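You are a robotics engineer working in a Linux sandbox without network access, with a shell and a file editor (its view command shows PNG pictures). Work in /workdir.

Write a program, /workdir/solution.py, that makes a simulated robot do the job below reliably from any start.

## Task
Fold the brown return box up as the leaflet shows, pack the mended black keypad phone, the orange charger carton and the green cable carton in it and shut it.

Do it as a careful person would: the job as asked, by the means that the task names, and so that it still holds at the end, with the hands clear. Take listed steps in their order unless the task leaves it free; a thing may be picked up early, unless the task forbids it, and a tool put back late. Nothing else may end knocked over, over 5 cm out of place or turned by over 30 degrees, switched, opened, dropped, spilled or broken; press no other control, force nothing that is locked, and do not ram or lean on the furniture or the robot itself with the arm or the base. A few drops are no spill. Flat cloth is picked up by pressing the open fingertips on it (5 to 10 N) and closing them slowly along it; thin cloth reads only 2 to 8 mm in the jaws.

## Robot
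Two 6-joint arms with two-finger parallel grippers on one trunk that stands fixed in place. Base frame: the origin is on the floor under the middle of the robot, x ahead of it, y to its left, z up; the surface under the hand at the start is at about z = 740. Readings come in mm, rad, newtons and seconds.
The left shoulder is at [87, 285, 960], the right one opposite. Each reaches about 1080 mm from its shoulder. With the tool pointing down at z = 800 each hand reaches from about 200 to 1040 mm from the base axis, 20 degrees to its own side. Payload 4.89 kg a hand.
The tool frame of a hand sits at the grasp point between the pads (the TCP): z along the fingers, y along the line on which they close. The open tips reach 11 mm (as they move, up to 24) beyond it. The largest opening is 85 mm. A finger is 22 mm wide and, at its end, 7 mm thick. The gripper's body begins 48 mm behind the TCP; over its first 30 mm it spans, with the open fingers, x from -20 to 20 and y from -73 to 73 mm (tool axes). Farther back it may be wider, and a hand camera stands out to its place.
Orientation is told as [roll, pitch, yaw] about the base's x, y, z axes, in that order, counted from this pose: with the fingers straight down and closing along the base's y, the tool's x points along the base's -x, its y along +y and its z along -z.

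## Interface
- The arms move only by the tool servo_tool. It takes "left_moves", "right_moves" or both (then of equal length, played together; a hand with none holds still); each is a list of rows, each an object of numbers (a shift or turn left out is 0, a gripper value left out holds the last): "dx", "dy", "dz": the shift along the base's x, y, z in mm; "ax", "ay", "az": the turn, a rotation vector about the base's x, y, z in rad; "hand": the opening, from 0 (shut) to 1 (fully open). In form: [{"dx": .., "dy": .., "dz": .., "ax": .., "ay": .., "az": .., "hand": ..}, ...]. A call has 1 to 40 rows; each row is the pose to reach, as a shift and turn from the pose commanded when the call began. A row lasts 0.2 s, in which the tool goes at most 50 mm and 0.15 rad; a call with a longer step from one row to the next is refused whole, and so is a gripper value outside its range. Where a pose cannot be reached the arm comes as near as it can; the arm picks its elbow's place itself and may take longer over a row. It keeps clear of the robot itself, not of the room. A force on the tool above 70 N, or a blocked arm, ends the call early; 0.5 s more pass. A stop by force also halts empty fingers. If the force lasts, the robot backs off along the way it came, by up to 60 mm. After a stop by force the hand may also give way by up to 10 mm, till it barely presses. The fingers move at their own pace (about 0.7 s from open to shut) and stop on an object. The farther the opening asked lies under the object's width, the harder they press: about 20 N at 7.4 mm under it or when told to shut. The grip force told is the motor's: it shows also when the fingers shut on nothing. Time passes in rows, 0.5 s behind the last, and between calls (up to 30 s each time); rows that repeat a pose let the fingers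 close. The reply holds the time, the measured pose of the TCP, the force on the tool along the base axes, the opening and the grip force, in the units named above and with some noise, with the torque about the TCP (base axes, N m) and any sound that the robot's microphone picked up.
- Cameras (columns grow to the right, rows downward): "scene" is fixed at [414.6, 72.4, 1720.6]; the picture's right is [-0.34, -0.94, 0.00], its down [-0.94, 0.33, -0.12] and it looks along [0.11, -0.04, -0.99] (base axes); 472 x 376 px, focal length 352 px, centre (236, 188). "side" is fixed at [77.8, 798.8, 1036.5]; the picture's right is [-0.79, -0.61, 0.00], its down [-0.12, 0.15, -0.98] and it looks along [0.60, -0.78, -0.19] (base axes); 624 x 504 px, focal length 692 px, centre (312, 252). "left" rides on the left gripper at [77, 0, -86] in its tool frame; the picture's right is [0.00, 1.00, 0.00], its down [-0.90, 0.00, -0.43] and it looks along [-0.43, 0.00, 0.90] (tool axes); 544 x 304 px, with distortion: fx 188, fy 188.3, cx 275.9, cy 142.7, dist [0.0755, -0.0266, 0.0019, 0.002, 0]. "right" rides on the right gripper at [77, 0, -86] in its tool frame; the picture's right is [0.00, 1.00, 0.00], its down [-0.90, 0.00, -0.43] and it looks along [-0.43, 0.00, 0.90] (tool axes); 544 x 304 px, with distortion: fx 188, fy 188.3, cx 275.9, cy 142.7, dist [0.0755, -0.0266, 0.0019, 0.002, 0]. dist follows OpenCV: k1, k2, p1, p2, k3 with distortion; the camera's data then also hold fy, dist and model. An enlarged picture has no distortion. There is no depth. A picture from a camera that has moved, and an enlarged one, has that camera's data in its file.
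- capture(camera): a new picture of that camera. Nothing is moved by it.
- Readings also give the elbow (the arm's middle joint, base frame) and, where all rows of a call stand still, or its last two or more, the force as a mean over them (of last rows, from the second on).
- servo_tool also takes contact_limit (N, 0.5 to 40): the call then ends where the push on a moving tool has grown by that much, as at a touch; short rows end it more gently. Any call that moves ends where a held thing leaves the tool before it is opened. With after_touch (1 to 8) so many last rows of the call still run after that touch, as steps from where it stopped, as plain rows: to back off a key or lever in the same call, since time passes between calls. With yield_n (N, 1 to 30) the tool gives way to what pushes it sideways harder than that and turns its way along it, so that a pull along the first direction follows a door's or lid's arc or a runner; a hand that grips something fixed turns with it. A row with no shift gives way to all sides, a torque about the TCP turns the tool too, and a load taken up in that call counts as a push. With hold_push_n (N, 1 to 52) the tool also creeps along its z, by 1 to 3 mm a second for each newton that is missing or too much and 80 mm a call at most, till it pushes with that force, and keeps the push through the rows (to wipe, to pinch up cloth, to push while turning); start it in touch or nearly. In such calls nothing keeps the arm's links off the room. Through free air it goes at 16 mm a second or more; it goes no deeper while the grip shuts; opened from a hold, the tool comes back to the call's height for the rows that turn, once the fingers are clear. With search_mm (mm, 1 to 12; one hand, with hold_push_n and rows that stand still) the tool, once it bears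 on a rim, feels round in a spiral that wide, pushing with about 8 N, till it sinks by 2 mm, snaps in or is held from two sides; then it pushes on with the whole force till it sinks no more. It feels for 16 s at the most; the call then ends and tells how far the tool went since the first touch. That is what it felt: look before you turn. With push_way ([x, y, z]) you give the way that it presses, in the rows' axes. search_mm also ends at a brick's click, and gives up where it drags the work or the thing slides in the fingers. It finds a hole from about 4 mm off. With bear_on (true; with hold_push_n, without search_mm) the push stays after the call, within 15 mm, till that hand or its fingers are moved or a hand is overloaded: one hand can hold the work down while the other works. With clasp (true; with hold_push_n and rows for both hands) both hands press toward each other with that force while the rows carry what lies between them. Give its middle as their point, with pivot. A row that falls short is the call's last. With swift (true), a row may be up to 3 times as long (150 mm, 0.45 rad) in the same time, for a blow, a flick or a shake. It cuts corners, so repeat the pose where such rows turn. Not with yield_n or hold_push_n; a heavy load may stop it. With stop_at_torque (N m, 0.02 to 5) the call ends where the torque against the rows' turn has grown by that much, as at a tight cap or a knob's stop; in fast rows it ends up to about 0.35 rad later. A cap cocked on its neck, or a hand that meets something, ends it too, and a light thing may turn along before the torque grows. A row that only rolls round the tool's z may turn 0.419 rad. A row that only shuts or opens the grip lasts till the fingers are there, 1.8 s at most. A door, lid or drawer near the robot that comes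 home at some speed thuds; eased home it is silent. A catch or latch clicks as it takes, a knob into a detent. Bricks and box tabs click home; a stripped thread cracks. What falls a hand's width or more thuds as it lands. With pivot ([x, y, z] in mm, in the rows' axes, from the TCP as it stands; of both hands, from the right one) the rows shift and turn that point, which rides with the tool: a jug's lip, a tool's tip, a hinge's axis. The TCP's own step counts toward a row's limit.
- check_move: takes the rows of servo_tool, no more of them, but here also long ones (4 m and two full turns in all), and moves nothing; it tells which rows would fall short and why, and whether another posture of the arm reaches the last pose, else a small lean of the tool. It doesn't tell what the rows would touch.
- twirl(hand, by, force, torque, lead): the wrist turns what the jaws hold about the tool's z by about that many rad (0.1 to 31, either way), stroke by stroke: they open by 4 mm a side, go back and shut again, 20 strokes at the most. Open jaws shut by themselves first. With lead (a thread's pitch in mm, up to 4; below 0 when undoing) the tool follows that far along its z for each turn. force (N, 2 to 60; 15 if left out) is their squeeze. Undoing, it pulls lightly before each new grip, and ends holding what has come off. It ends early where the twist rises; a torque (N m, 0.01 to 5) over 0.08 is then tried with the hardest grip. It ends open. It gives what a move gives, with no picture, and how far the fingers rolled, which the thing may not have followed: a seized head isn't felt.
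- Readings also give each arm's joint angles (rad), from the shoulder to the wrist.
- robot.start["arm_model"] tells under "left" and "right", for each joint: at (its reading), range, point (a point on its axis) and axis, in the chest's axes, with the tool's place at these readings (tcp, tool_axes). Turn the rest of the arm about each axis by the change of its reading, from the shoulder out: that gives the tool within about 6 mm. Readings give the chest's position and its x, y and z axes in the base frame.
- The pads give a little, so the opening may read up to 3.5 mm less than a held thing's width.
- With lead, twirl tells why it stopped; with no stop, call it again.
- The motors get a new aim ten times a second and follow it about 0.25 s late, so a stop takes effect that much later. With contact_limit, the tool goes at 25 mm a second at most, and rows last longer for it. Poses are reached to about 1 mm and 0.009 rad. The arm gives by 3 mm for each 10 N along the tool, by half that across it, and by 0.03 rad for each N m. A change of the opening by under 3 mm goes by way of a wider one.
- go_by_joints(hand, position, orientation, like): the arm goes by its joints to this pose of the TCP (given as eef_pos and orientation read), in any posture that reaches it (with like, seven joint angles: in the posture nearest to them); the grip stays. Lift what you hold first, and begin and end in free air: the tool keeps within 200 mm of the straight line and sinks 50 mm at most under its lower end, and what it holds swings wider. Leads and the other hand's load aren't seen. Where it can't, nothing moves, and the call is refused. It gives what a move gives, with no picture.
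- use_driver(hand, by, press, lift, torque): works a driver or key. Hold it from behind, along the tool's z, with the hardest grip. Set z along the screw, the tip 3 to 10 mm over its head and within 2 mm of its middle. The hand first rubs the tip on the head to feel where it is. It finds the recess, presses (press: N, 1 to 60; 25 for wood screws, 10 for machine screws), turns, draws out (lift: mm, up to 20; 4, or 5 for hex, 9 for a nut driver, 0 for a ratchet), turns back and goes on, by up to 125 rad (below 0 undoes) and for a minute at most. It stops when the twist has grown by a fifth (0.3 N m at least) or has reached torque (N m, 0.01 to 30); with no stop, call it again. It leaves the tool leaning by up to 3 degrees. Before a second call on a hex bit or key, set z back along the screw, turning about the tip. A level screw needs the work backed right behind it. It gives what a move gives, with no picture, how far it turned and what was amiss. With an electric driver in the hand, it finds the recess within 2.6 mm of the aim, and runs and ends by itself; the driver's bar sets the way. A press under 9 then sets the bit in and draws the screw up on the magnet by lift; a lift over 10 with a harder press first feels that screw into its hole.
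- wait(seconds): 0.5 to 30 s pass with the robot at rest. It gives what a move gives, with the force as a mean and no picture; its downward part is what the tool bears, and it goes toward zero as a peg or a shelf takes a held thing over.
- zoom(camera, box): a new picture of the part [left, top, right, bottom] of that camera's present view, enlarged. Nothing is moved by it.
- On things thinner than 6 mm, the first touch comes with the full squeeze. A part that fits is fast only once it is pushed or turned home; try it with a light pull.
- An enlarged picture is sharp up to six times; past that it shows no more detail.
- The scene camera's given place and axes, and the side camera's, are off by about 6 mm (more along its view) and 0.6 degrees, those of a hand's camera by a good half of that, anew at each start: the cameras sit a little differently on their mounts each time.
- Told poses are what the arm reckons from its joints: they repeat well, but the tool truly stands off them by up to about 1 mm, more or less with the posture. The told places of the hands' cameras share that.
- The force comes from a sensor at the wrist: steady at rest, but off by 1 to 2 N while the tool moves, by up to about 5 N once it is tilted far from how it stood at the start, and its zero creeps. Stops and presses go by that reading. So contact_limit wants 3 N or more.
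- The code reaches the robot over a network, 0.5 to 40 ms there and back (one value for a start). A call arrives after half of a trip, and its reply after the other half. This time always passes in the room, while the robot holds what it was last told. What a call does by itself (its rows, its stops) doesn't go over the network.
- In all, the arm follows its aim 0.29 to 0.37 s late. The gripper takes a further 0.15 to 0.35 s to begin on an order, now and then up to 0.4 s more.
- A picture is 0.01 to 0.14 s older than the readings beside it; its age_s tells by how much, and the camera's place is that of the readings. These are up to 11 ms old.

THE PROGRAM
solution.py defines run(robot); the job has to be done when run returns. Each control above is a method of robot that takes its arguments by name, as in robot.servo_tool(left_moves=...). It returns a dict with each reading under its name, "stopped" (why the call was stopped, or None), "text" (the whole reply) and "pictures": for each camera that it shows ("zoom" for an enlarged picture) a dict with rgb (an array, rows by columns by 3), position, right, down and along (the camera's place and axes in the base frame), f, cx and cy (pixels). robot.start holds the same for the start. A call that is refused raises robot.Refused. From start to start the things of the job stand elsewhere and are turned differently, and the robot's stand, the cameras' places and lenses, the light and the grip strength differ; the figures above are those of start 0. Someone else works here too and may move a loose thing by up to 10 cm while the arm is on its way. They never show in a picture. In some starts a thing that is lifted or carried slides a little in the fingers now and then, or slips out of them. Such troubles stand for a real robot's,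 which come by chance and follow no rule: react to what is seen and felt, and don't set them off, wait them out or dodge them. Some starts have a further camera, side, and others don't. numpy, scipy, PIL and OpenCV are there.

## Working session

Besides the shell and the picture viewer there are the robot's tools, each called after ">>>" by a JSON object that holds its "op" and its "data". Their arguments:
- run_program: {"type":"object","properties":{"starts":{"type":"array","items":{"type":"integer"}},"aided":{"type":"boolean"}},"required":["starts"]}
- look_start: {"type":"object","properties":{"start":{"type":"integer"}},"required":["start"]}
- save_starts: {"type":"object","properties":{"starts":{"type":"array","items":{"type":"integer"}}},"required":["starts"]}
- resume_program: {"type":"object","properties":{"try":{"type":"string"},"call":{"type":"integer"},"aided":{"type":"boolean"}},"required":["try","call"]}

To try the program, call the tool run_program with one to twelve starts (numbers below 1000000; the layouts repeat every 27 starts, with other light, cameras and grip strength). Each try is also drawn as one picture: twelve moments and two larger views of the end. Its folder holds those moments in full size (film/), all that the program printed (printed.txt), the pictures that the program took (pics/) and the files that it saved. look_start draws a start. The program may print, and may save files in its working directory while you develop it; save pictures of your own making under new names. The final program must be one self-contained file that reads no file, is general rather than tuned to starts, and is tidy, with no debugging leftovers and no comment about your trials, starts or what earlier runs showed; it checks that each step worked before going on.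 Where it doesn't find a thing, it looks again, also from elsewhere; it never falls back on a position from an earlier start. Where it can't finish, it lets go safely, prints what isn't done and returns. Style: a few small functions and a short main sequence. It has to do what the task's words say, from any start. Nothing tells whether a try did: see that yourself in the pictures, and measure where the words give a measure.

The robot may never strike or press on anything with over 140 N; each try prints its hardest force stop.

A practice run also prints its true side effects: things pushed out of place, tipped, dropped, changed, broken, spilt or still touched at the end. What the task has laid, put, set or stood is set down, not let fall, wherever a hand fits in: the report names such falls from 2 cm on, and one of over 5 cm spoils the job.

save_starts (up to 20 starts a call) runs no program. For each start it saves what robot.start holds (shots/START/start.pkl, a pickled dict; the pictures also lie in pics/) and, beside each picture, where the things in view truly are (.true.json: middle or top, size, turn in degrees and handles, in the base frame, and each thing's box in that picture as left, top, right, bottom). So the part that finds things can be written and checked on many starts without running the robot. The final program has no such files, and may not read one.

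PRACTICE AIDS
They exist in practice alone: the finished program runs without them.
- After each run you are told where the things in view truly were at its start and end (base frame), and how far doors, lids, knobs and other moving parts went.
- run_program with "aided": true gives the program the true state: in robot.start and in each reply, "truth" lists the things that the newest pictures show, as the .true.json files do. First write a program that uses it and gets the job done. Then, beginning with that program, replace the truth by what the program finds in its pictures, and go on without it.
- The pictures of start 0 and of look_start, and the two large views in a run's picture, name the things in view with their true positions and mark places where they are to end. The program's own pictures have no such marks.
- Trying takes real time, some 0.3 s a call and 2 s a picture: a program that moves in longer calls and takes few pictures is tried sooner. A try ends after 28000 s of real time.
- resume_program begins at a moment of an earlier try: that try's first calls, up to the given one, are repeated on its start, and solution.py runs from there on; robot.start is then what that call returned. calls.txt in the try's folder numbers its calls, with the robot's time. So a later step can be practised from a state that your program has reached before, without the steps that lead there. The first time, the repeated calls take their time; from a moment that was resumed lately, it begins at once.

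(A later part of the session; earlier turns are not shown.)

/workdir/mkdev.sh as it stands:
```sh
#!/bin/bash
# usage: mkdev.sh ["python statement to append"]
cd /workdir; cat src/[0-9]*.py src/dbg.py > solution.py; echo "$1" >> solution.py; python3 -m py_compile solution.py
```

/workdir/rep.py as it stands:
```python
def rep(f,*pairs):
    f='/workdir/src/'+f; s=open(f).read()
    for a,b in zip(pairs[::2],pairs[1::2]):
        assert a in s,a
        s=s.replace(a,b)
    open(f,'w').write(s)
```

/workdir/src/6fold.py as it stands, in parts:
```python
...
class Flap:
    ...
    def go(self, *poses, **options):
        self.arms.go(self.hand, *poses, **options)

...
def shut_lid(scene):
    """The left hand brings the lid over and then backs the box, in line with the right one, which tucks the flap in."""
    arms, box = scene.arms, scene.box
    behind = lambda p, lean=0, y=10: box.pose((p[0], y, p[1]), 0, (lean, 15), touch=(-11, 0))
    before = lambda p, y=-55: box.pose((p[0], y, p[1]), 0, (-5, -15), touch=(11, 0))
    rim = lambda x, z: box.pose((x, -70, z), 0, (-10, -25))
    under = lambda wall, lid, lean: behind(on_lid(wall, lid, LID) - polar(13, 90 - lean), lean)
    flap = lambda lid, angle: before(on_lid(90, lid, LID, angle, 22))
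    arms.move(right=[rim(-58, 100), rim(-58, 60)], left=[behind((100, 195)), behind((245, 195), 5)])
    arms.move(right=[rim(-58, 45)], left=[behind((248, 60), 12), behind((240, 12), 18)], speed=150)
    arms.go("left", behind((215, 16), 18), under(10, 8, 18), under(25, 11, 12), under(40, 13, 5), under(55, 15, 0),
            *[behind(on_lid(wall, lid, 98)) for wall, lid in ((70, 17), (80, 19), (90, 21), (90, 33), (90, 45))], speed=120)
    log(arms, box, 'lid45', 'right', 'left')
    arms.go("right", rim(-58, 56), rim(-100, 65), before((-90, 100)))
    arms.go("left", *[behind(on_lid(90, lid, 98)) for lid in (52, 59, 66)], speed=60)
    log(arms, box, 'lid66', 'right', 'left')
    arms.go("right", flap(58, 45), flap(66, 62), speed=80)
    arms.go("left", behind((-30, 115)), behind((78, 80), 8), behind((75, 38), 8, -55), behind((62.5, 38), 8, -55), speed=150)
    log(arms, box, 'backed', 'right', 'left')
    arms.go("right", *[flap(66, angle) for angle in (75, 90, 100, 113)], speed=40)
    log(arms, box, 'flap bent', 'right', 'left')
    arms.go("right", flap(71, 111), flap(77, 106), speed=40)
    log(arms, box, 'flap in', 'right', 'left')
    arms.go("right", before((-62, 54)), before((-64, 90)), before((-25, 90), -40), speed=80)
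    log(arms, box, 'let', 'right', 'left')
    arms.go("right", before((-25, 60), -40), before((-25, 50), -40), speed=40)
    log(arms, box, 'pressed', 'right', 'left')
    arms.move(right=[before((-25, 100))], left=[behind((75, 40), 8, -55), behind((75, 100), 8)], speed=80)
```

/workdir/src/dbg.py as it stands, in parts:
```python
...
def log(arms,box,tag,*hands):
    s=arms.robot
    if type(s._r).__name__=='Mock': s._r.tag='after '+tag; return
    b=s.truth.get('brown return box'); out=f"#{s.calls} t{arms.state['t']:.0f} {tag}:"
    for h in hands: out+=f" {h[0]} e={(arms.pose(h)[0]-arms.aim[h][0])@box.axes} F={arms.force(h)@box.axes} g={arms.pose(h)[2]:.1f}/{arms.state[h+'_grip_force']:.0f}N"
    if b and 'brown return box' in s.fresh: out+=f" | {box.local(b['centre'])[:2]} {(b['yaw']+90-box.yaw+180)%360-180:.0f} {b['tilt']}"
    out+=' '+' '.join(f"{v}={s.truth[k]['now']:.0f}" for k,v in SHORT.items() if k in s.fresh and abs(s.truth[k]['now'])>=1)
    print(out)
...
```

```bash
cd /workdir && cat src/1core.py src/7main.py src/dbg.py
```

```text
"""Folds the return box as its leaflet shows, packs the phone and the two cartons in it and shuts it.

Everything is found with the hands' cameras. One hand holds the card down while the shut fingers of the
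other fold it, and each step is looked at before the next. Lengths are in mm, angles in degrees.
"""
from collections import namedtuple
from contextlib import suppress

import cv2
import numpy as np
from scipy.optimize import least_squares
from scipy.spatial.transform import Rotation

SIDE = {"left": 1, "right": -1}
OTHER = {"left": "right", "right": "left"}
DOWN = np.diag([-1.0, 1.0, -1.0])  # the tool's axes at orientation [0, 0, 0]
OPEN = 85.0
TABLE = 740.0


class Missed(Exception):
    """A step went wrong, and may be tried again."""


class Failed(Exception):
    """The job can't be finished."""


def require(condition, otherwise):
    if not condition:
        raise Missed(otherwise)


# ---------------------------------------------------------------- frames and arms

def vec(*xs):
    return np.array(xs, float)


def polar(radius, angle):
    return radius * vec(np.cos(np.radians(angle)), np.sin(np.radians(angle)))


def turn(x=0.0, y=0.0, z=0.0):
    """Rotation matrix of a rotation vector."""
    return Rotation.from_rotvec([x, y, z], degrees=True).as_matrix()


def wrapped(angle, period=360):
    return (angle + period / 2) % period - period / 2


def tip_reach(gap):
    """How far the fingertips stand beyond the TCP at this opening."""
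    return float(np.interp(gap, [0, 20, 40, 60, 85], [24, 24, 22.3, 18.8, 11]))


class Frame:
    """A level frame, on the table unless a height is given."""

    def __init__(self, x, y, yaw=0.0, z=TABLE):
        self.origin, self.yaw, self.axes = vec(x, y, z), yaw, turn(z=yaw)

    def world(self, p):
        return np.asarray(p, float) @ self.axes.T + self.origin

    def local(self, p):
        return (np.asarray(p, float) - self.origin) @ self.axes

    def near(self, other, mm, degrees, period=360):
        return np.linalg.norm((self.origin - other.origin)[:2]) < mm and abs(wrapped(self.yaw - other.yaw, period)) < degrees

    def pose(self, point, yaw=0.0, lean=(0, 0), gap=0.0, touch=(0, 0)):
        """The pose of a hand whose fingertips are at `point`: their middle, or the spot `touch` (x, y) beside it.
        The hand's body leans by so many degrees toward x and y."""
        tilt = turn(-lean[1], lean[0])
        tcp = vec(*point) - tilt @ vec(*touch, -tip_reach(gap))
        return self.world(tcp), self.axes @ tilt @ turn(z=yaw) @ DOWN, gap


class Arms:
    """Both arms, moved through lists of poses (position, axes, opening)."""

    def __init__(self, robot):
        self.robot, self.state, self.clicks = robot, robot.start, 0
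        self.aim = {hand: self.pose(hand) for hand in SIDE}

    def pose(self, hand):
        axes = Rotation.from_euler("xyz", self.state[hand + "_orientation"]).as_matrix() @ DOWN
        return vec(*self.state[hand + "_eef_pos"]), axes, self.state[hand + "_opening"]

    def force(self, hand):
        return vec(*self.state[hand + "_contact_force"])

    def wait(self, seconds):
        self.state = self.robot.wait(seconds=seconds)

    def steps(self, hand, poses, speed):
        """The way through the poses, cut into rows of 0.2 s at `speed` mm/s."""
        rows, (p, axes, _) = [], self.aim[hand]
        for q, new_axes, gap in poses:
            spin = Rotation.from_matrix(new_axes @ axes.T).as_rotvec()
            n = max(1, int(np.ceil(max(np.linalg.norm(q - p) / (0.2 * speed), np.linalg.norm(spin) / 0.14) - 0.01)))
            rows += [(p + (q - p) * t, Rotation.from_rotvec(spin * t).as_matrix() @ axes, gap) for t in np.arange(1, n + 1) / n]
            p, axes = q, new_axes
        return rows

    def row(self, hand, pose):
        p, axes, _ = self.aim[hand]
        numbers = [*(pose[0] - p), *Rotation.from_matrix(pose[1] @ axes.T).as_rotvec(), np.clip(pose[2] / OPEN, 0, 1)]
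        return dict(zip(("dx", "dy", "dz", "ax", "ay", "az", "hand"), map(float, numbers)))

    def move(self, speed=230.0, touch=None, **ways):
        """Moves the hands named through their poses. With `touch` (N) it ends at a touch and tells if there was one."""
        for hand, poses in ways.items():
            p, axes, gap = self.aim[hand]
            if np.trace(poses[0][1] @ axes.T) < -0.85:  # a half turn has to go by the middle of the wrist's range
                self.go(hand, (p, DOWN, gap))
        rows = {hand: self.steps(hand, poses, speed) for hand, poses in ways.items()}
        count = max(map(len, rows.values()))
        for first in range(0, count, 40):
            call = {"contact_limit": touch} if touch else {}
            for hand, way in rows.items():
                part = [way[i * len(way) // count] for i in range(count)][first:first + 40]
                call[hand + "_moves"] = [self.row(hand, pose) for pose in part]
                self.aim[hand] = part[-1]
            self.state = self.robot.servo_tool(**call)
            self.clicks += self.state["text"].partition("heard:")[2].count("click")
            stopped, short = self.state["stopped"], "hand out of reach" in self.state["text"]
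            if stopped or short:
                for hand in SIDE if stopped else ways:
                    self.aim[hand] = (*self.pose(hand)[:2], self.aim[hand][2])
                if stopped and "as much as was asked" in stopped:
                    return True
                raise Missed(stopped or "a pose is out of reach")
        return False

    def go(self, hand, *poses, **options):
        return self.move(**{hand: poses}, **options)

    def both(self, way, **options):
        """Moves both hands; `way` gives the poses for the left (1) and the right (-1) one."""
        return self.move(**{hand: way(s) for hand, s in SIDE.items()}, **options)

    def shifted(self, hand, by, gap=None):
        p, axes, old_gap = self.aim[hand]
        return p + by, axes, old_gap if gap is None else gap

    def rise(self, height=110):
        """Takes the hands that are lower straight up to this height over the table."""
        lack = {hand: TABLE + height - self.aim[hand][0][2] for hand in SIDE}
        ways = {hand: [self.shifted(hand, vec(0, 0, mm))] for hand, mm in lack.items() if mm > 5}
        if ways:
            self.move(150, **ways)

    def let_go(self):
        """Sets down what the right hand may still hold, and takes the hands up."""
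        (p, axes, gap), opening = self.aim["right"], self.pose("right")[2]
        if opening > gap + 4:
            self.go("right", (vec(*p[:2], TABLE + 20), axes, gap), touch=4)
            self.go("right", self.shifted("right", 0, opening + 8))
        self.rise()


# ---------------------------------------------------------------- the job

Step = namedtuple("Step", "name action creases x good", defaults=({}, 0, None))
STEPS = [  # creases: the angles that the step leaves; x: where the box is looked at after it
    Step("fold the right side", lambda scene: fold_side(scene, "right"), {"right side": 90, "right back ear": -35, "right front ear": -35}),
    Step("fold the left side", lambda scene: fold_side(scene, "left"), {"left side": 90, "left back ear": -35, "left front ear": -35}),
    Step("fold the left ears", lambda scene: fold_ears(scene, "left"), {"left side": 90, "left back ear": 90, "left front ear": 90}),
    Step("fold the right ears", lambda scene: fold_ears(scene, "right"), {"right side": 90, "right back ear": 90, "right front ear": 90}),
    Step("fold the front wall", fold_front, {"front wall": 90, "wall top": 90, "inner wall": 90}),
    Step("set the tray straight", square_tray, {}, 100),
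    Step("lift the lid's flap", lift_lid_flap, {"flap": 25}, 150),
    Step("fold the back wall", raise_back, {"back wall": 11, "flap": 25}, 150),
    Step("fold the left wing", lambda scene: fold_wing(scene, "left"), {"left wing": 90}, 150),
    Step("fold the right wing", lambda scene: fold_wing(scene, "right"), {"right wing": 90}, 150),
    Step("fold the lid's flap", fold_lid_flap, {"flap": 60}, 120),
    *[Step("pack the " + good.name, lambda scene, good=good: pack(scene, good), good=good) for good in GOODS],
    Step("shut the lid", shut_lid, {"back wall": 90, "lid": 90, "flap": 90}),
]


def do(scene, step):
    """Does a step, and does it again if it went wrong or a look shows that it didn't work."""
    for _ in range(3):
        try:
            step.action(scene)
            smooth = True
        except Missed as why:
            print("trouble:", why)
            smooth = False
        scene.arms.let_go()
        scene.look(step.creases, step.x)
        folded = all(scene.folds[name] > max(angle - 20, angle / 2) for name, angle in step.creases.items() if angle > 0)
        if smooth and folded and (not step.good or in_box(scene, step.good)):
            return
    raise Failed("I couldn't " + step.name)


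def run(robot):
    scene = Scene(robot)
    try:
        scene.survey()
        lay_out(scene)
        for step in STEPS:
            do(scene, step)
        print("the box is folded, packed and shut")
    except (Failed, Missed, robot.Refused) as why:
        print("not done:", why)
        with suppress(Missed, robot.Refused):
            scene.arms.let_go()
import time, builtins
from PIL import Image
np.set_printoptions(precision=1, suppress=True, linewidth=200)
def print(*a):
    with open('log.txt','a') as f: builtins.print(*a,file=f)
SHORT={'left side':'LS','right side':'RS','left front ear':'LFE','right front ear':'RFE','left back ear':'LBE','right back ear':'RBE','front wall':'FW','wall top':'WT','inner wall':'IW','back wall':'BW','lid':'LID','lid flap':'FL','left lid wing':'LW','right lid wing':'RW'}
class Spy:
    """wraps the robot: keeps the truth, logs stops and sounds"""
    def __init__(s,robot):
        s._r=robot; s.start=robot.start; s.Refused=robot.Refused; s.truth={}; s.fresh=[]; s.cams={}; s.n=0; s.calls=0; s.t0=time.time(); s.note(robot.start)
    def note(s,r):
        s.fresh=[]
        for t in r.get('truth') or []:
            n=t['name'].replace('brown return box ',''); s.truth[n]=t; s.fresh.append(n)
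        for c,p in (r.get('pictures') or {}).items():
            if c!='zoom': s.cams[c]=p
        if r.get('stopped') and 'as much as was asked' not in r['stopped']: print('   STOP',r['stopped'][:200])
        for l in r.get('text','').split('\n'):
            if any(w in l for w in ('sound','click','thud','heard','crack','out of reach')): print('   SOUND',l[:200])
        if 'left_eef_pos' in r: s.last=r
        return r
    def __getattr__(s,name):
        f=getattr(s._r,name)
        def g(*a,**k):
            s.calls+=1
            return s.note(f(*a,**k))
        return g
def log(arms,box,tag,*hands):
    s=arms.robot
    if type(s._r).__name__=='Mock': s._r.tag='after '+tag; return
    b=s.truth.get('brown return box'); out=f"#{s.calls} t{arms.state['t']:.0f} {tag}:"
    for h in hands: out+=f" {h[0]} e={(arms.pose(h)[0]-arms.aim[h][0])@box.axes} F={arms.force(h)@box.axes} g={arms.pose(h)[2]:.1f}/{arms.state[h+'_grip_force']:.0f}N"
    if b and 'brown return box' in s.fresh: out+=f" | {box.local(b['centre'])[:2]} {(b['yaw']+90-box.yaw+180)%360-180:.0f} {b['tilt']}"
    out+=' '+' '.join(f"{v}={s.truth[k]['now']:.0f}" for k,v in SHORT.items() if k in s.fresh and abs(s.truth[k]['now'])>=1)
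    print(out)
def shot(arms,cam,name,at=None,size=330):
    s=arms.robot
    if type(s._r).__name__=='Mock': return
    if at is None or cam in SIDE or cam not in s.cams: p=s.capture(camera=cam)['pictures'][cam]
    if at is not None:
        c=s.cams[cam]; d=np.array(at)-c['position']; z=d@c['along']
        x=c['cx']+c['f']*(d@c['right'])/z; y=c['cy']+c['f']*(d@c['down'])/z; w=c['f']*size/z/2
        H,W=c['rgb'].shape[:2]; hh=w*H/W
        p=s.zoom(camera=cam,box=[int(max(0,x-w)),int(max(0,y-hh)),int(min(W,x+w)),int(min(H,y+hh))])['pictures']['zoom']
    if name: s.n+=1; Image.fromarray(p['rgb']).save(f'v{s.n:02d}_{name}.png')
def true_box(robot):
    T=robot.truth; b=T['brown return box']; c=vec(*b['centre'][:2]); a=b['yaw']+90
    return Frame(c[0],c[1],wrapped(a))

NAMES={'phone':'mended black keypad phone','charger carton':'orange charger carton','cable carton':'green cable carton'}
TRUE={'flap':'lid flap','left wing':'left lid wing','right wing':'right lid wing'}
SPY=[None]
def log_fit(box,folds,creases,share):
    s=SPY[0]; b=s.truth.get('brown return box'); out=f"   fit {share:.2f} {box.origin[:2]} {box.yaw:.1f}"
    if b: out+=f" err {-box.local(b['centre'])[:2]} {wrapped(box.yaw-b['yaw']-90):.1f} tilt {b['tilt']}"
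    print(out,' '.join(f"{SHORT[TRUE.get(c,c)]}={folds[c]:.0f}"+(f"({s.truth[TRUE.get(c,c)]['now']:.0f})" if b else '') for c in sorted(creases)))
def log_good(good,rough,found,own,thing,share):
    t=SPY[0].truth.get(NAMES[good.name]); out=f"   {good.name} {found.origin[:2]} {found.yaw:.0f} own {own:.2f} thing {thing:.2f} share {share:.2f}"
    if t: out+=f" err {found.origin[:2]-t['centre'][:2]} {wrapped(found.yaw-t['yaw']-90,180):.0f}"
    print(out)
def log_seen(good,share): print(f'   in box {good.name} {share:.2f}')
import pickle
_pictures,_do,_run=Scene.pictures,do,run
def pictures(self,*hands):
    views=_pictures(self,*hands); s=SPY[0]
    with open('views.pkl','ab') as f:
        for h in hands: pickle.dump(dict(call=s.calls,hand=h,pic=s.cams[h],gap=self.arms.pose(h)[2],error=self.cameras[h].error,tint=self.cameras[h].tint,truth=s.truth,box=self.box and (*self.box.origin[:2],self.box.yaw),folds=self.folds),f)
    return views
Scene.pictures=pictures
def fr(f): return f and (*f.origin[:2],f.yaw,f.origin[2])
def do(scene,step):
    s=SPY[0]; i=STEPS.index(step); print(f"== {i} {step.name}  call {s.calls} t {scene.arms.state['t']:.0f} real {time.time()-s.t0:.0f}")
    pickle.dump(dict(call=s.calls,box=fr(scene.box),folds=scene.folds,goods={g.name:fr(f) for g,f in scene.goods.items()},corners=scene.corners,leaflet=scene.leaflet,cams={h:(c.tint,c.error) for h,c in scene.cameras.items()},aim=scene.arms.aim),open(f'state{i}.pkl','wb'))
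    if i>LAST: raise Failed('dev stop')
    _do(scene,step)
LAST=99; RESUME=None
def run(robot):
    SPY[0]=robot=Spy(robot)
    if RESUME:
        path,first=RESUME; d=pickle.load(open(f'/workdir/runs/{path}/state{first}.pkl','rb'))
        if 'left_eef_pos' not in robot.start: robot.start=robot.wait(seconds=0.5)
        scene=Scene(robot); scene.box=Frame(*d['box']); scene.folds=d['folds']; scene.corners=d['corners']; scene.leaflet=d['leaflet']; scene.arms.aim=d['aim']
        scene.goods={g:Frame(*d['goods'][g.name]) for g in GOODS}
        for h,c in scene.cameras.items(): c.tint,c.error=d['cams'][h]
        try:
            for step in STEPS[first:]: do(scene,step)
            print('done')
        except (Failed,Missed) as why: print('not done:',why)
    else: _run(robot)
    print('end: calls',robot.calls,'t',robot.last['t'],'real',round(time.time()-robot.t0))
```

```bash
cd /workdir && cat src/2model.py src/3see.py
```

```text
# ---------------------------------------------------------------- the box and the goods
# The box's frame lies under the middle of its floor; x runs toward the lid, y to the left.

FLOOR_X, FLOOR_Y, WALL, CARD = 61.5, 96.5, 47.0, 3.0
EAR_X, FRONT = 58.2, 98.9  # FRONT: from the front wall's crease to the inner wall's edge
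LID, LIP, WING_Y = 113.0, 38.5, 92.0  # LIP: the width of the lid's flap and wings
FLAP_X = FLOOR_X + WALL + LID
MIDDLE = vec(48, 0, 0)  # of the flat blank


def strip(x0, x1, y0, y1=None):
    """The outline of a panel that lies evenly about the x axis."""
    return [(x0, y0), (x1, y1 or y0), (x1, -(y1 or y0)), (x0, -y0)]


PANELS = {  # name: the panel it hangs on, a point of the crease, the crease's axis, the outline
    "floor": (None, (0, 0), (0, 0), strip(-FLOOR_X, FLOOR_X, FLOOR_Y)),
    "front wall": ("floor", (-FLOOR_X, 0), (0, 1), strip(-FLOOR_X, -108.6, 98.7)),
    "wall top": ("front wall", (-108.6, 0), (0, 1), strip(-108.6, -115.6, 94)),
    "inner wall": ("wall top", (-115.6, 0), (0, 1), strip(-115.6, -160.4, 91)),
    "back wall": ("floor", (FLOOR_X, 0), (0, -1), strip(FLOOR_X, 108.5, FLOOR_Y)),
    "lid": ("back wall", (108.5, 0), (0, -1), strip(108.5, FLAP_X, 92.8)),
    "flap": ("lid", (FLAP_X, 0), (0, -1), strip(FLAP_X, 259.7, 87, 74.5)),
}
LEFT_PANELS = {
    "side": ("floor", (0, FLOOR_Y), (1, 0), [(-58.5, 96.5), (58.5, 96.5), (58.5, 143.7), (-58.5, 143.7)]),
    "back ear": ("{} side", (EAR_X, 0), (0, -1), [(58, 100), (112.7, 100), (112.7, 131), (93, 141.8), (58, 141.8)]),
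    "front ear": ("{} side", (-EAR_X, 0), (0, 1), [(-58, 100), (-117.7, 100), (-117.7, 131), (-97.5, 141.8), (-58, 141.8)]),
    "wing": ("lid", (0, WING_Y), (1, 0), [(215, 92), (199, 130.7), (157, 130.7), (131, 116), (120, 105), (115, 92)]),
    "tab": ("inner wall", (0, 0), (0, 0), [(-160, 37), (-163.5, 37), (-163.5, 70), (-160, 70)]),
}
PANELS.update({f"{hand} {name}": (parent.format(hand), vec(1, s) * crease, vec(s, 1) * axis, vec(1, s) * outline)
               for hand, s in SIDE.items() for name, (parent, crease, axis, outline) in LEFT_PANELS.items()})

# twist: the hand's yaw against the long side; grip: where the fingertips take it (ahead of its middle, and how high);
# spot: its place and yaw in the box, where the fingers have room beside it
Good = namedtuple("Good", "name colour length width height twist grip spot")
GOODS = [Good("phone", "black", 104, 45, 16, 0, (-8, 3), (25, 30, 90)),
         Good("charger carton", "orange", 68, 44, 24, 0, (-13, 11), (1, -50, 0)),
         Good("cable carton", "green", 70, 38, 18, -90, (0, 6), (-23, 25, 90))]


def prism(outline, height):
    return np.array([(x, y, z) for z in (0, height) for x, y in outline], float)


def body(good):
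    return prism(strip(-good.length / 2, good.length / 2, good.width / 2), good.height)


def panels(box, folds):
    """The corners of each panel, with the creases at these angles."""
    placed, solids = {None: (box.axes, box.origin)}, []
    for name, (parent, crease, axis, outline) in PANELS.items():
        (axes, shift), hinge = placed[parent], vec(*crease, CARD / 2)
        bend = turn(*vec(*axis) * folds.get(name, 0))
        placed[name] = axes, shift = axes @ bend, axes @ (hinge - bend @ hinge) + shift
        solids.append(prism(outline, CARD) @ axes.T + shift)
    return solids


def blank_at(middle, yaw):
    """The frame of the blank that has its middle here."""
    return Frame(*(middle - turn(z=yaw) @ MIDDLE)[:2], yaw)


# ---------------------------------------------------------------- seeing

CELL = 3.0  # of the map of the table
MAP = np.stack(np.meshgrid(np.arange(120, 1020, CELL), np.arange(-480, 540, CELL), TABLE, indexing="ij"), -1)[:, :, 0]


def grown(mask, by):
    """The mask grown by so many cells, or shrunk if that is negative."""
    disc = cv2.getStructuringElement(cv2.MORPH_ELLIPSE, (2 * abs(by) + 1,) * 2)
    return (cv2.dilate if by > 0 else cv2.erode)(mask.astype(np.uint8), disc) > 0


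def solid(mask):
    """The mask without its thin lines and specks."""
    return grown(grown(mask, -2), 2)


def largest(mask):
    _, labels, stats, _ = cv2.connectedComponentsWithStats(mask.astype(np.uint8))
    return labels == 1 + np.argmax(stats[1:, cv2.CC_STAT_AREA]) if len(stats) > 1 else mask


def cells_between(low, high):
    return ((MAP[..., :2] >= low) & (MAP[..., :2] <= high)).all(2)


def footprint(solids):
    """The cells of the map under these convex bodies."""
    mask = np.zeros(MAP.shape[:2], np.uint8)
    for corners in solids:
        cv2.fillConvexPoly(mask, cv2.convexHull(np.round((corners - MAP[0, 0])[:, 1::-1] / CELL).astype(np.int32)), 1)
    return mask > 0


class Camera:
    """What is learnt about a hand's camera: the table's colour in it, and how far it sits off its told place."""

    def __init__(self):
        self.tint, self.error = None, np.zeros(6)

    def colours(self, rgb):
        """Warmth, greenness and brightness of each pixel against those of the table, on log scales."""
        r, g, b = np.log(cv2.GaussianBlur(rgb.astype(np.float32), (0, 0), 0.7) + 4).transpose(2, 0, 1)
        colours = np.dstack([r - b, 2 * g - r - b, (r + g + b) / 3])
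        lit = colours[(colours[..., 2] > 4.1) & (abs(colours[..., 1] - 0.07) < 0.2)]
        if self.tint is None:  # the table is the bluest of the large areas
            levels = np.arange(-0.8, 0.3, 0.02)
            warmth = next((w for w in levels if np.sum(abs(lit[:, 0] - w) < 0.05) > 0.025 * r.size), -0.35) + 0.04
        else:
            warmth = self.tint[0]
        table = lit[abs(lit[:, 0] - warmth) < 0.12]
        if self.tint is None or len(table) > 0.03 * r.size:
            self.tint = np.median(table, 0)
        return (colours - self.tint).transpose(2, 0, 1)


class View:
    """A picture from a hand's camera, sorted into colours."""

    def __init__(self, picture, camera, gap):
        self.camera, self.position = camera, vec(*picture["position"])
        self.axes = np.array([picture[way] for way in ("right", "down", "along")])
        self.lens = np.array([[picture["f"], 0, picture["cx"]], [0, picture.get("fy", picture["f"]), picture["cy"]], [0, 0, 1]])
        self.distortion = vec(*picture.get("dist", [0] * 5))
        warm, green, light = camera.colours(picture["rgb"])
        down, right = abs((np.indices(warm.shape).T.clip((self.lens[1, 2], 0)) - self.lens[1::-1, 2]).T / picture["f"])
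        fingers = (down > 0.03 + gap / 800 + 0.4 * np.maximum(right - 0.15 - gap / 230, 0)) & ((right > gap / 280) | (down > 0.7))
        plain = abs(green) < 0.25
        table = (abs(warm) < 0.18) & plain & (light > -0.6)
        card = (warm > 0.6) & (warm < 1.0) & plain & (light > -1.1)
        ground = solid(card) | solid(table & (warm < 0.15 + 0.16 * light))
        thing = solid(~(ground | fingers))
        self.masks = {"table": table, "card": card, "ground": ground, "thing": thing,
                      "orange": thing & (warm > 1.05) & (light > -1.1), "green": thing & (green > 0.45) & (light > -1.1),
                      "black": thing & (light < -0.6) & (warm < 0.55)}

    def project(self, points):
        """Where points of the room appear in a picture of focal length 1 without distortion."""
        error = self.camera.error
        inside = ((points - self.position) @ self.axes.T + error[:3]) @ turn(*error[3:]).T
        return inside[..., :2] / np.maximum(inside[..., 2:], 10)

    def sample(self, points, *names):
        """Whether the picture shows these colours at these points of the room."""
        rays = self.project(points).reshape(-1, 2).clip(-1.6, 1.6)
        pixels = cv2.projectPoints(np.c_[rays, np.ones(len(rays))], np.zeros(3), np.zeros(3), self.lens, self.distortion)[0]
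        x, y = np.round(pixels[:, 0]).astype(int).T
        height, width = self.masks["table"].shape
        within = (x >= 0) & (x < width) & (y >= 0) & (y < height) & (abs(rays) < 1.6).all(1)
        return [(within & self.masks[name][y % height, x % width]).reshape(points.shape[:-1]) for name in names]

    def border(self, inner, outer):
        """Points of the picture where two colours meet."""
        y, x = np.nonzero(grown(self.masks[inner], 2) & grown(self.masks[outer], 2))
        pixels = np.c_[x, y][::3].astype(float)
        return cv2.undistortPoints(pixels[:, None], self.lens, self.distortion)[:, 0] if len(x) else np.zeros((0, 2))

    def outside(self, solids, points):
        """How many pixels the points lie outside the outline of the convex bodies."""
        nearest = np.full(len(points), np.inf)
        for corners in solids:
            flat = self.project(corners)
            hull = flat[cv2.convexHull(flat.astype(np.float32), returnPoints=False)[:, 0]]
            normals = (np.roll(hull, -1, 0) - hull)[:, ::-1] * (1, -1)
            normals /= np.linalg.norm(normals, axis=1, keepdims=True) + 1e-12
            nearest = np.minimum(nearest, (points @ normals.T - (hull * normals).sum(1)).max(1))
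        return nearest * self.lens[0, 0]


class Borders:
    """The borders between two colours in some views, to which the outline of a shape is fitted."""

    def __init__(self, views, inner, outer, around, within):
        self.points = [(view, view.border(inner, outer)) for view in views]
        self.points = [(view, points[abs(view.outside(around, points)) < within]) for view, points in self.points]

    def gaps(self, solids):
        return np.concatenate([view.outside(solids, points) for view, points in self.points])

    def misfit(self, solids, scale=2.0):
        gaps = self.gaps(solids) / scale
        return gaps / np.sqrt(1 + gaps ** 2)

    def share(self, solids):
        """The share of the border near the bodies that lies on their outline."""
        gaps = abs(self.gaps(solids))
        return np.sum(gaps < 2.5) / (np.sum(gaps < 10) + 20)

    def fit(self, shape, guess, doubt):
        """Changes the numbers in `guess` till the bodies that `shape` makes of them match the borders."""
        numbers = guess = vec(*guess)
        for scale in (6, 1.5):
            numbers = least_squares(lambda n: np.r_[self.misfit(shape(n), scale), (n - guess) / doubt], numbers,
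                                    x_scale=doubt, ftol=1e-4, max_nfev=25).x
        return numbers


def chart(views, *names, height=0.0):
    """Maps that tell where the views show these colours, so high over the table."""
    return np.any([view.sample(MAP + vec(0, 0, height), *names) for view in views], axis=0)


def search(score, ring_score, shape, yaws):
    """The frame in which the footprint of `shape` covers most of one score, and a ring round it most of the other."""
    centre, found = (150, 170), []
    for yaw in yaws:
        mask = footprint(shape(Frame(*MAP[centre][:2], yaw)))
        ring = grown(mask, 5) & ~mask
        reach = abs(np.argwhere(ring) - centre).max()
        part = np.s_[centre[0] - reach:centre[0] + reach + 1, centre[1] - reach:centre[1] + reach + 1]
        match = sum(cv2.filter2D(values.astype(np.float32), -1, pattern[part].astype(np.float32), borderType=cv2.BORDER_CONSTANT)
                    for values, pattern in ((score, mask), (ring_score, ring)))
        found.append((match.max(), Frame(*MAP.reshape(-1, 3)[match.argmax(), :2], yaw)))
    return max(found, key=lambda pair: pair[0])[1]


def search_box(views, folds, yaws):
    card, table = 1.0 * chart(views, "card", "table")
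    return search(card - table, table - card, lambda frame: panels(frame, folds), yaws)


def fit_box(views, box, folds, creases=()):
    """Fits the box, and the angles of the creases named, to the views. Returns them, or None if it doesn't fit."""
    folds, borders = dict(folds), Borders(views, "card", "table", panels(box, folds), 60)
    box = Frame(*borders.fit(lambda n: panels(Frame(*n), folds), [*box.origin[:2], box.yaw], vec(50, 50, 20)))
    for name in creases:
        cost = lambda angle: np.sum(borders.misfit(panels(box, {**folds, name: angle})) ** 2) + abs(angle - folds[name]) / 8
        folds[name] = min(range(-45, 106, 3), key=cost)
    loose = [name for name in ("back wall", "lid", "flap", "left wing", "right wing") if name in folds]
    state = lambda n: (Frame(*n[:3]), {**folds, **dict(zip(loose, n[3:]))})
    found = state(borders.fit(lambda n: panels(*state(n)), [*box.origin[:2], box.yaw, *map(folds.get, loose)],
                              vec(50, 50, 20, *[5] * len(loose))))
    log_fit(*found, {*creases, *loose}, borders.share(panels(*found)))
    return found if borders.share(panels(*found)) > 0.8 else None


def find_box(views, box, folds, creases):
    """Fits the box where it was last, with the creases at the angles expected or half of them; or else round the best
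    match on the map, which raised panels blur."""
    def guesses():
        yield box, {**folds, **creases}
        yield box, {**folds, **{name: angle / 2 for name, angle in creases.items()}}
        rough = search_box(views, {**folds, **creases}, box.yaw + np.arange(-45, 46, 3))
        for x in (0, -25, 25, -50, 50):
            yield Frame(*rough.world((x, 0, 0))[:2], rough.yaw), {**folds, **creases}
    return next(filter(None, (fit_box(views, *guess, creases) for guess in guesses())), None)


def calibrate(views, cameras, box):
    """Fits the cameras' errors to views of the flat blank from different sides."""
    def shape(numbers):
        for camera, error in zip(cameras, numbers[3:].reshape(-1, 6)):
            camera.error = error
        return panels(Frame(*numbers[:3]), {})
    doubt = np.r_[50, 50, 20, np.tile([1.5, 1.5, 1.5, 0.15, 0.15, 0.15], len(cameras))]
    borders = Borders(views, "card", "table", panels(box, {}), 24)
    solids = shape(borders.fit(shape, np.r_[box.origin[:2], box.yaw, np.zeros(6 * len(cameras))], doubt))
    log_fit(box, {}, (), borders.share(solids))
    return borders.share(solids) > 0.75


def find_good(views, good, area, box):
    """The frame of a good, if the views show it in that area of the map."""
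    foreign = [other.colour for other in GOODS if other.colour not in (good.colour, "black")]
    ground = chart(views, "ground")[0] | chart(views, "ground", height=good.height)[0]
    thing, own, *others = 1.0 * (chart(views, "thing", good.colour, *foreign, height=good.height) & area & ~ground)
    shape = lambda frame: [frame.world(body(good))]
    rough = search(thing + 2 * own - ground - 4 * sum(others), ground - thing, shape, range(-90, 90, 10))
    z = TABLE + CARD * all(abs(box.local(rough.origin)[:2]) < (FLOOR_X, FLOOR_Y))
    borders = Borders(views, "thing", "ground", shape(rough), 12)
    found = Frame(*borders.fit(lambda n: shape(Frame(*n, z)), [*rough.origin[:2], rough.yaw], vec(10, 10, 10)), z)
    top = footprint(shape(found))
    log_good(good, rough, found, own[top].mean(), thing[top].mean(), borders.share(shape(found)))
    return found if own[top].mean() > 0.06 and thing[top].mean() > 0.4 and borders.share(shape(found)) > 0.35 else None
```

```bash
cd /workdir && cat src/4scene.py src/5goods.py; cat dev/x2.py; cat last.sh tidy.sh show.sh rep.py
```

```text
# ---------------------------------------------------------------- what is known of the room
# A station is where the left hand takes a picture: x, y, z, yaw and lean. The right hand mirrors it.

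WIDE = [(0, 240, 380, -90, -8), (0, 110, 380, -90, 0)]
CLOSE = [(0, 100, 170, -90, 0), (-20, 125, 200, 0, 0), (-30, 150, 200, 60, 0)]


class Scene:
    """Looks at the table, and keeps what was last seen of it, of the box and its creases, and of the goods."""

    def __init__(self, robot):
        self.arms, self.cameras = Arms(robot), {hand: Camera() for hand in SIDE}
        self.box, self.folds, self.goods, self.views = None, {}, {}, []
        self.corners, self.leaflet = None, None

    def pictures(self, *hands):
        self.arms.wait(0.5)
        shots = {hand: self.arms.robot.capture(camera=hand)["pictures"][hand] for hand in hands}
        return [View(shot, self.cameras[hand], self.arms.pose(hand)[2]) for hand, shot in shots.items()]

    def visit(self, spot, stations):
        """The views from these stations over a spot of the table."""
        views, frame = [], Frame(*spot[:2])
        self.arms.rise()
        for x, y, z, yaw, lean in stations:
            self.arms.both(lambda s: [frame.pose((x, y * s, z), yaw * s, (0, lean * s), OPEN)])
            views += self.pictures(*SIDE)
        return views

    def survey(self):
        """Finds the flat blank, learns the cameras' errors from it and maps the table."""
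        for x in (530, 450, 580):
            wide = self.visit((x, 30), WIDE)
            self.box = search_box(wide, {}, range(-180, 180, 4))
            close = self.visit(self.box.world(MIDDLE), CLOSE)
            found = calibrate(close, self.cameras.values(), self.box) and fit_box(close, self.box, {})
            if found:
                self.box = found[0]
                self.map_table(wide)
                return self.find_goods(GOODS, wide)
        raise Failed("the flat box isn't to be seen")

    def map_table(self, views):
        table, blank = solid(chart(views, "table")[0]), footprint(panels(self.box, {}))
        top = largest(grown(table, -1) | blank) & table
        x, y = MAP[top.sum(1) > 20, 0, 0], MAP[0, top.sum(0) > 20, 1]
        self.corners = vec(x[0], y[0]), vec(x[-1], y[-1])
        hidden = cells_between(*self.corners) & ~table & ~grown(blank, 3)
        self.leaflet = footprint([MAP[hidden & grown(largest(grown(hidden, -9)), 13)]])

    def area(self):
        """Where goods may lie; they can reach over onto the table to the right."""
        return cells_between(self.corners[0] - (-6, 70), self.corners[1] - 6) & ~grown(self.leaflet, 2)

    def find_goods(self, goods, views=None):
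        for x in (self.corners[0][0] + 250, 450, 580):
            views = views or self.visit((max(x, 450), 30), WIDE)
            found = {good: find_good(views, good, self.area(), self.box) for good in goods}
            self.goods.update(found)
            goods, views = [good for good in goods if not found[good]], None
            if not goods:
                return
        raise Failed(f"the {goods[0].name} isn't to be seen")

    def look(self, creases=(), x=MIDDLE[0]):
        """Finds the box anew and measures the creases named; `creases` tells the angles that are expected."""
        for station in CLOSE + WIDE:
            self.views = self.visit(self.box.world((x, 0, 0)), [station])
            found = find_box(self.views, self.box, self.folds, dict(creases))
            if found:
                self.box, self.folds = found
                return
        raise Failed("the box isn't to be seen")

    def off_leaflet(self, box):
        """The frame, brought toward the robot till the blank and the fingers at its sides clear the leaflet."""
        near = grown(self.leaflet, 4)
        while (footprint(carried(box)) & near).any():
            box = Frame(box.origin[0] - CELL, box.origin[1], box.yaw)
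        return box

    def work_place(self, before=195, behind=0):
        """Where the box is folded: within easy reach, with so much table before its middle and room behind its flap."""
        front, y = self.corners[0][0], min(self.corners[1][1] - 185, 220)
        x = np.clip(430, front + before, front + 230)
        return Frame(self.off_leaflet(Frame(x + behind, y)).origin[0] - behind, y)


def carried(box):
    """The flat blank with the fingers that carry it."""
    return panels(box, {}) + [box.world(prism(strip(20, 56, 172), 0))]


# ---------------------------------------------------------------- moving the goods, with the right hand

def span(good):
    return good.length if good.twist else good.width


def gripping(good, place, up, gap):
    """The pose of the hand that holds the good so far above this place."""
    ahead, low = good.grip
    hand = Frame(*place.origin[:2], place.yaw + good.twist, place.origin[2])
    return *hand.pose((ahead, 0, low + up), gap=span(good))[:2], min(gap, OPEN)


def hover(scene, good):
    """Goes over the good, and follows it till a picture shows it right under the hand. Returns its place."""
    for _ in range(5):
        place = scene.goods[good]
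        place = Frame(*place.origin[:2], wrapped(place.yaw + good.twist, 180) - good.twist)
        scene.arms.move(left=[scene.work_place().pose((0, 260, 200), -90, gap=OPEN)], right=[gripping(good, place, 85, OPEN)])
        nearby = cells_between(place.origin[:2] - 170, place.origin[:2] + 170)
        found = scene.goods[good] = find_good(scene.pictures("right"), good, scene.area() & nearby, scene.box)
        if not found:
            scene.find_goods([good])
        elif found.near(place, 20, 20, 180):
            return Frame(*found.origin[:2], place.yaw + wrapped(found.yaw - place.yaw, 180), found.origin[2])
    raise Missed(f"the {good.name} isn't where it was seen")


def set_down(arms, good, way):
    """Carries the good through the places, each at its height, and lowers it. Tells whether it came all the way down."""
    at = lambda place, up: gripping(good, place, up, span(good) - 9)
    arms.go("right", at(*way[0]), speed=120)
    arms.go("right", *[at(*point) for point in way[1:]], at(*way[-1]), speed=200)
    arms.go("right", at(way[-1][0], -2), touch=4)
    log(arms, way[-1][0], 'set down', 'right')
    return arms.pose("right")[0][2] < at(way[-1][0], 8)[0][2]


def move_good(scene, good, *way):
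    """Picks the good up and sets it down at the end of the way, or puts it back if there is no room."""
    arms, place = scene.arms, hover(scene, good)
    wide = span(good) + 16
    arms.go("right", gripping(good, place, 32, wide))
    require(not arms.go("right", gripping(good, place, 0, wide), touch=6), f"the fingers have no room at the {good.name}")
    arms.go("right", gripping(good, place, 0, span(good) - 9))
    log(arms, place, 'gripped', 'right')
    held = abs(arms.pose("right")[2] - span(good)) < 5
    way = [(place, 85 if scene.folds and scene.box.local(place.origin)[1] > -170 else 32), *way]  # over the lid, or beside it
    arrived = held and set_down(arms, good, way)
    if held and not arrived:
        set_down(arms, good, way[::-1])
    arms.go("right", arms.shifted("right", 0, span(good) + 6 if arrived else min(wide, OPEN)))
    require(arrived, f"the {good.name} found no room" if held else f"the {good.name} wasn't gripped")
    scene.goods[good] = way[-1][0]


def park(scene, good, zone):
    """Sets the good on the nearest free spot outside the zone."""
    others = footprint([place.world(body(other)) for other, place in scene.goods.items() if other != good])
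    taken = ~cells_between(scene.corners[0] + (25, -10), scene.corners[1]) | grown(scene.leaflet, 8) | grown(others, 4)
    distance = np.linalg.norm(MAP - scene.goods[good].origin, axis=2) / 1000
    goal = search(1 - distance - 100 * (taken | grown(zone, 3)), -20.0 * taken,
                  lambda frame: [frame.world(body(good))], vec(-45, 0, 45) - good.twist)
    move_good(scene, good, (goal, 32))
    scene.arms.rise()


def pack(scene, good):
    x, y, yaw = good.spot
    at = lambda y: Frame(*scene.box.world((x, y, 0))[:2], scene.box.yaw + yaw, TABLE + CARD)
    move_good(scene, good, (at(-175), 56), (at(y), 56))


def in_box(scene, good):
    """Whether the last look showed the good's colour on the box's floor."""
    inside = footprint([scene.box.world(prism(strip(-FLOOR_X + 10, FLOOR_X - 6, FLOOR_Y - 3), 0))])
    seen = np.sum(chart(scene.views, good.colour, height=good.height + CARD)[0] & inside) * CELL ** 2
    log_seen(good, seen / (good.length * good.width))
    return seen > 0.1 * good.length * good.width


# ---------------------------------------------------------------- laying the blank out

def way_to(scene, goal):
    """Frames from the blank's place to the goal in small steps, turning about its middle."""
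    start, end, yaw = scene.box.world(MIDDLE), goal.world(MIDDLE), wrapped(scene.box.yaw)
    count = int(max(np.linalg.norm(end - start) / 25, abs(yaw) / 6)) + 2
    return [scene.off_leaflet(blank_at(start + t * (end - start), yaw * (1 - t))) for t in np.linspace(0, 1, count)]


def carry_blank(scene, way, flip):
    """Takes the flat blank between both hands by the edges of its sides, and moves it along the way."""
    arms, box = scene.arms, scene.box

    def at(frame, s, clear, z):
        point = (38, flip * s * (FLOOR_Y + WALL + clear), z)
        lean = np.clip((335 - frame.world(point)[0]) / 5, 0, 10) * frame.axes[0, :2]  # keeps a near arm off the trunk
        return frame.pose(point, 90 - 90 * flip, lean, touch=(0, -7 * flip * s))

    def aside(frame, s):
        return vec(at(frame, s, 0, 0)[0][0], frame.world(MIDDLE)[1] + 140 * s, TABLE + 160), DOWN, 0
    arms.both(lambda s: [aside(box, s)])
    arms.both(lambda s: [at(box, s, 10, 80)])
    arms.both(lambda s: [at(box, s, 10, 6)])
    arms.both(lambda s: [at(box, s, 10, -0.5), at(box, s, -3, -0.5)], speed=25)
    log(arms, box, 'squeezed', 'left', 'right')
    require(flip * (arms.force("left") - arms.force("right")) @ box.axes[:, 1] > 3, "the blank isn't between the hands")
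    arms.both(lambda s: [at(frame, s, -3, 3) for frame in [box, box, *way, way[-1], way[-1]]] + [at(way[-1], s, -3, 0.5)], speed=150)
    log(arms, way[-1], 'carried', 'left', 'right')
    arms.both(lambda s: [at(way[-1], s, clear, z) for clear, z in ((8, 1), (8, 1), (12, 30), (12, 100))])
    arms.both(lambda s: [aside(way[-1], s)])
    scene.box = way[-1]


def lay_out(scene):
    """Brings the blank to the work place with its front wall toward the robot, after moving goods out of its way."""
    goal = scene.work_place()
    for _ in range(10):
        way = way_to(scene, goal)
        zone = footprint([solid for frame in [scene.box, *way] for solid in carried(frame)])
        zone = grown(zone, 4) | footprint([goal.world(prism(strip(-190, 295, 178), 0))])
        blocking = [good for good in GOODS if (footprint([scene.goods[good].world(body(good))]) & zone).any()]
        try:
            if blocking:
                park(scene, blocking[0], zone)
                continue
            if scene.box.near(goal, 12, 4):
                return
            if -110 < way[0].yaw < 85:
                carry_blank(scene, way, 1)
            else:  # too far for the wrists: the hands take it the other way round for a first part
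                carry_blank(scene, [frame for frame in way if not -98 < frame.yaw < 73], -1)
        except Missed as why:
            print("trouble:", why)
            scene.arms.let_go()
        scene.look()
    raise Failed("the blank isn't laid out")
RESUME=('048_start3',14)
def xshut(scene):
    arms, box = scene.arms, scene.box
    behind = lambda p, lean=0, y=10: box.pose((p[0], y, p[1]), 0, (lean, 15), touch=(-11, 0))
    before = lambda p, y=-55: box.pose((p[0], y, p[1]), 0, (-5, -15), touch=(11, 0))
    rim = lambda x, z: box.pose((x, -70, z), 0, (-10, -25))
    under = lambda wall, lid, lean: behind(on_lid(wall, lid, LID) - polar(13, 90 - lean), lean)
    flap = lambda lid, angle,d=22: before(on_lid(90, lid, LID, angle, d))
    L=lambda t: log(arms, box, t, 'right', 'left')
    arms.move(right=[rim(-58, 100), rim(-58, 60)], left=[behind((100, 195)), behind((245, 195), 5)])
    arms.move(right=[rim(-58, 45)], left=[behind((248, 60), 12), behind((240, 12), 18)], speed=150)
    arms.go("left", behind((215, 16), 18), under(10, 8, 18), under(25, 11, 12), under(40, 13, 5), under(55, 15, 0),
            *[behind(on_lid(wall, lid, 98)) for wall, lid in ((70, 17), (80, 19), (90, 21), (90, 33), (90, 45))], speed=120)
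    arms.go("right", rim(-58, 56), rim(-100, 65), before((-90, 100)))
    arms.go("left", *[behind(on_lid(90, lid, 98)) for lid in (52, 59, 66)], speed=60)
    arms.go("right", flap(58, 45), flap(66, 62), speed=80)
    arms.go("left", behind((-30, 115)), behind((78, 80), 8), behind((75, 38), 8, -55), behind((62.5, 38), 8, -55), speed=150)
    arms.go("right", *[flap(66, angle) for angle in (75, 90, 100, 113)], speed=40)
    arms.go("right", flap(71, 111), flap(77, 106), speed=40); L('in'); shot(arms,'right','in'); shot(arms,'scene','in',box.world((0,0,50)),350)
    for p in ((-48,52),(-52,52),(-56,52),(-60,52),(-66,53),(-66,53),(-66,70),(-66,100)):
        arms.go("right", before(p), speed=40); L(str(p))
    shot(arms,'scene','out',box.world((0,0,50)),350)
    raise Failed('x')
STEPS[14]=STEPS[14]._replace(action=xshut)
#!/bin/bash
d=$(ls -d /workdir/runs/* | sort -V | tail -1); echo $d; cut -c1-${2:-220} $d/log.txt | tail -${1:-60}; tail -5 $d/printed.txt
ls $d/v*.png >/dev/null 2>&1 && python3 /workdir/mont.py /workdir/pics/m.png ${3:-3} ${4:-0.8} $d/v*.png
#!/bin/bash
sed 's/LS=\(89\|9[01]\) //; s/RS=\(89\|9[01]\) //; s/[LR][FB]E=[89][0-9] //g; s/g=0.0[0-9./]*N//g; s/WT=8[78] //; s/IW=9[012] //; s/FW=\(89\|90\) //; s/[LR]W=9[12]\b//g; s/  */ /g'
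#!/bin/bash
# usage: show.sh run-number [pattern]  - short logs of a run's starts
for d in /workdir/runs/$1_*; do echo "### $d"; grep -h "${2:-^==\|fit \|trouble\|done\|STOP\|SOUND\|^end\|in box\|own \|the box is}" $d/log.txt | cut -c1-${3:-170}; tail -3 $d/printed.txt; done
def rep(f,*pairs):
    f='/workdir/src/'+f; s=open(f).read()
    for a,b in zip(pairs[::2],pairs[1::2]):
        assert a in s,a
        s=s.replace(a,b)
    open(f,'w').write(s)
```

```bash
cd /workdir && python3 - <<'E'
from rep import rep
rep('6fold.py','''    arms.go("right", before((-62, 54)), before((-64, 90)), before((-25, 90), -40), speed=80)
    log(arms, box, 'let', 'right', 'left')
    arms.go("right", before((-25, 60), -40), before((-25, 50), -40), speed=40)
''','''    arms.go("right", before((-52, 52)), before((-72, 53)), speed=30)
    log(arms, box, 'out', 'right', 'left')
    arms.go("right", before((-72, 105)), speed=120)
    log(arms, box, 'up', 'right', 'left')
    arms.go("right", before((-25, 105), -40), speed=120)
    log(arms, box, 'let', 'right', 'left')
    arms.go("right", before((-25, 70), -40), before((-25, 49), -40), speed=40)
''')
E
./mkdev.sh "RESUME=('048_start3',14)"
```

```text
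(no output)
```

>>> {"op": "resume_program", "data": {"try": "048_start3", "call": 306, "aided": true}}

```text
start 3: the program ran to its end; ended at 543 s after 18 calls; force stops 0; side effects: none; picture: runs/050_start3/film.png
truly, at the start (base frame, mm): brown return box middle [645.0, 106.0, 741.0], turned 85.0 degrees; mended black keypad phone middle [521.0, -132.0, 748.0], turned 93.0 degrees; brown return box inside top [643.0, 106.0, 743.0], turned 85.0 degrees; orange charger carton middle [641.0, -160.0, 752.0], turned 128.0 degrees; green cable carton middle [779.0, -156.0, 749.0], turned -4.0 degrees; green bench cloth middle [674.0, -426.0, 765.0], its own corners [[594.0, -411.0, 755.0], [592.0, -486.0, 745.0], [638.0, -468.0, 767.0], [699.0, -316.0, 741.0]], 22% lying open; brown return box right back ear middle [570.0, 233.0, 741.0], turned to 0.0 degrees (shut 90.0, open 0.0); brown return box right side middle [655.0, 226.0, 741.0], turned to 0.0 degrees (shut 90.0, open 0.0); yellow polishing cloth middle [453.0, -422.0, 760.0], its own corners [[528.0, -371.0, 741.0], [510.0, -463.0, 743.0], [388.0, -497.0, 741.0], [475.0, -359.0, 750.0]], 24% lying open; brown return box right lid wing middle [487.0, 229.0, 741.0], turned to 0.0 degrees (shut 90.0, open 0.0); brown return box right front ear middle [742.0, 219.0, 741.0], turned to -0.0 degrees (shut 90.0, open 0.0); brown return box back wall middle [560.0, 113.0, 741.0], turned to -0.0 degrees (shut 90.0, open 0.0); small white spray middle [618.0, -605.0, 798.0], turned -90.0 degrees; brown return box lid middle [480.0, 120.0, 741.0], turned to -0.0 degrees (shut 90.0, open 0.0); brown return box front wall middle [730.0, 99.0, 741.0], turned to -0.0 degrees (shut 90.0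, open 0.0); brown return box wall top middle [757.0, 97.0, 741.0], turned to -0.0 degrees (shut 90.0, open 0.0)
truly, at the end (base frame, mm): brown return box middle [453.0, 139.0, 741.0], turned -88.0 degrees; mended black keypad phone middle [478.0, 169.0, 751.0], turned -178.0 degrees; brown return box inside top [455.0, 139.0, 743.0], turned -88.0 degrees; orange charger carton middle [460.0, 88.0, 755.0], turned 93.0 degrees; green cable carton middle [431.0, 163.0, 752.0], turned 2.0 degrees; brown return box right lid wing middle [462.0, 47.0, 769.0], turned to 90.5 degrees (shut 90.0, open 0.0); brown return box left lid wing middle [454.0, 231.0, 769.0], turned to 90.5 degrees (shut 90.0, open 0.0); brown return box right side middle [457.0, 42.0, 765.0], turned to 89.9 degrees (shut 90.0, open 0.0); brown return box left side middle [449.0, 235.0, 765.0], turned to 90.1 degrees (shut 90.0, open 0.0); brown return box left back ear middle [509.0, 211.0, 765.0], turned to 89.4 degrees (shut 90.0, open 0.0); brown return box lid middle [460.0, 139.0, 787.0], turned to 94.3 degrees (shut 90.0, open 0.0); brown return box right back ear middle [515.0, 71.0, 765.0], turned to 89.4 degrees (shut 90.0, open 0.0); brown return box wall top middle [395.0, 136.0, 789.0], turned to 87.7 degrees (shut 90.0, open 0.0); brown return box lid flap middle [403.0, 137.0, 766.0], turned to 85.3 degrees (shut 90.0, open 0.0); brown return box back wall middle [516.0, 141.0, 765.0], turned to 87.4 degrees (shut 90.0, open 0.0); brown return box inner wall middle [399.0, 136.0, 766.0], turned to 91.4 degrees (shut 90.0, open 0.0)
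truly, parts that move: brown return box right back ear turns from 90 (shut) to 0 (open) degrees: 0 at the start, 0 to 90.1 on the way, 89.4 at the end; brown return box right side turns from 90 (shut) to 0 (open) degrees: 0 at the start, 0 to 89.9 on the way, 89.9 at the end; brown return box right lid wing turns from 90 (shut) to 0 (open) degrees: 0 at the start, 0 to 91.5 on the way, 90.5 at the end; brown return box right front ear turns from 90 (shut) to 0 (open) degrees: -0 at the start, -0 to -0 on the way, -0 at the end; brown return box back wall turns from 90 (shut) to 0 (open) degrees: -0 at the start, -0 to 90.5 on the way, 87.4 at the end; brown return box lid turns from 90 (shut) to 0 (open) degrees: -0 at the start, -0 to 94.3 on the way, 94.3 at the end; brown return box front wall turns from 90 (shut) to 0 (open) degrees: -0 at the start, -0 to 89.6 on the way, 89.4 at the end; brown return box wall top turns from 90 (shut) to 0 (open) degrees: -0 at the start, -0 to 87.7 on the way, 87.7 at the end
```

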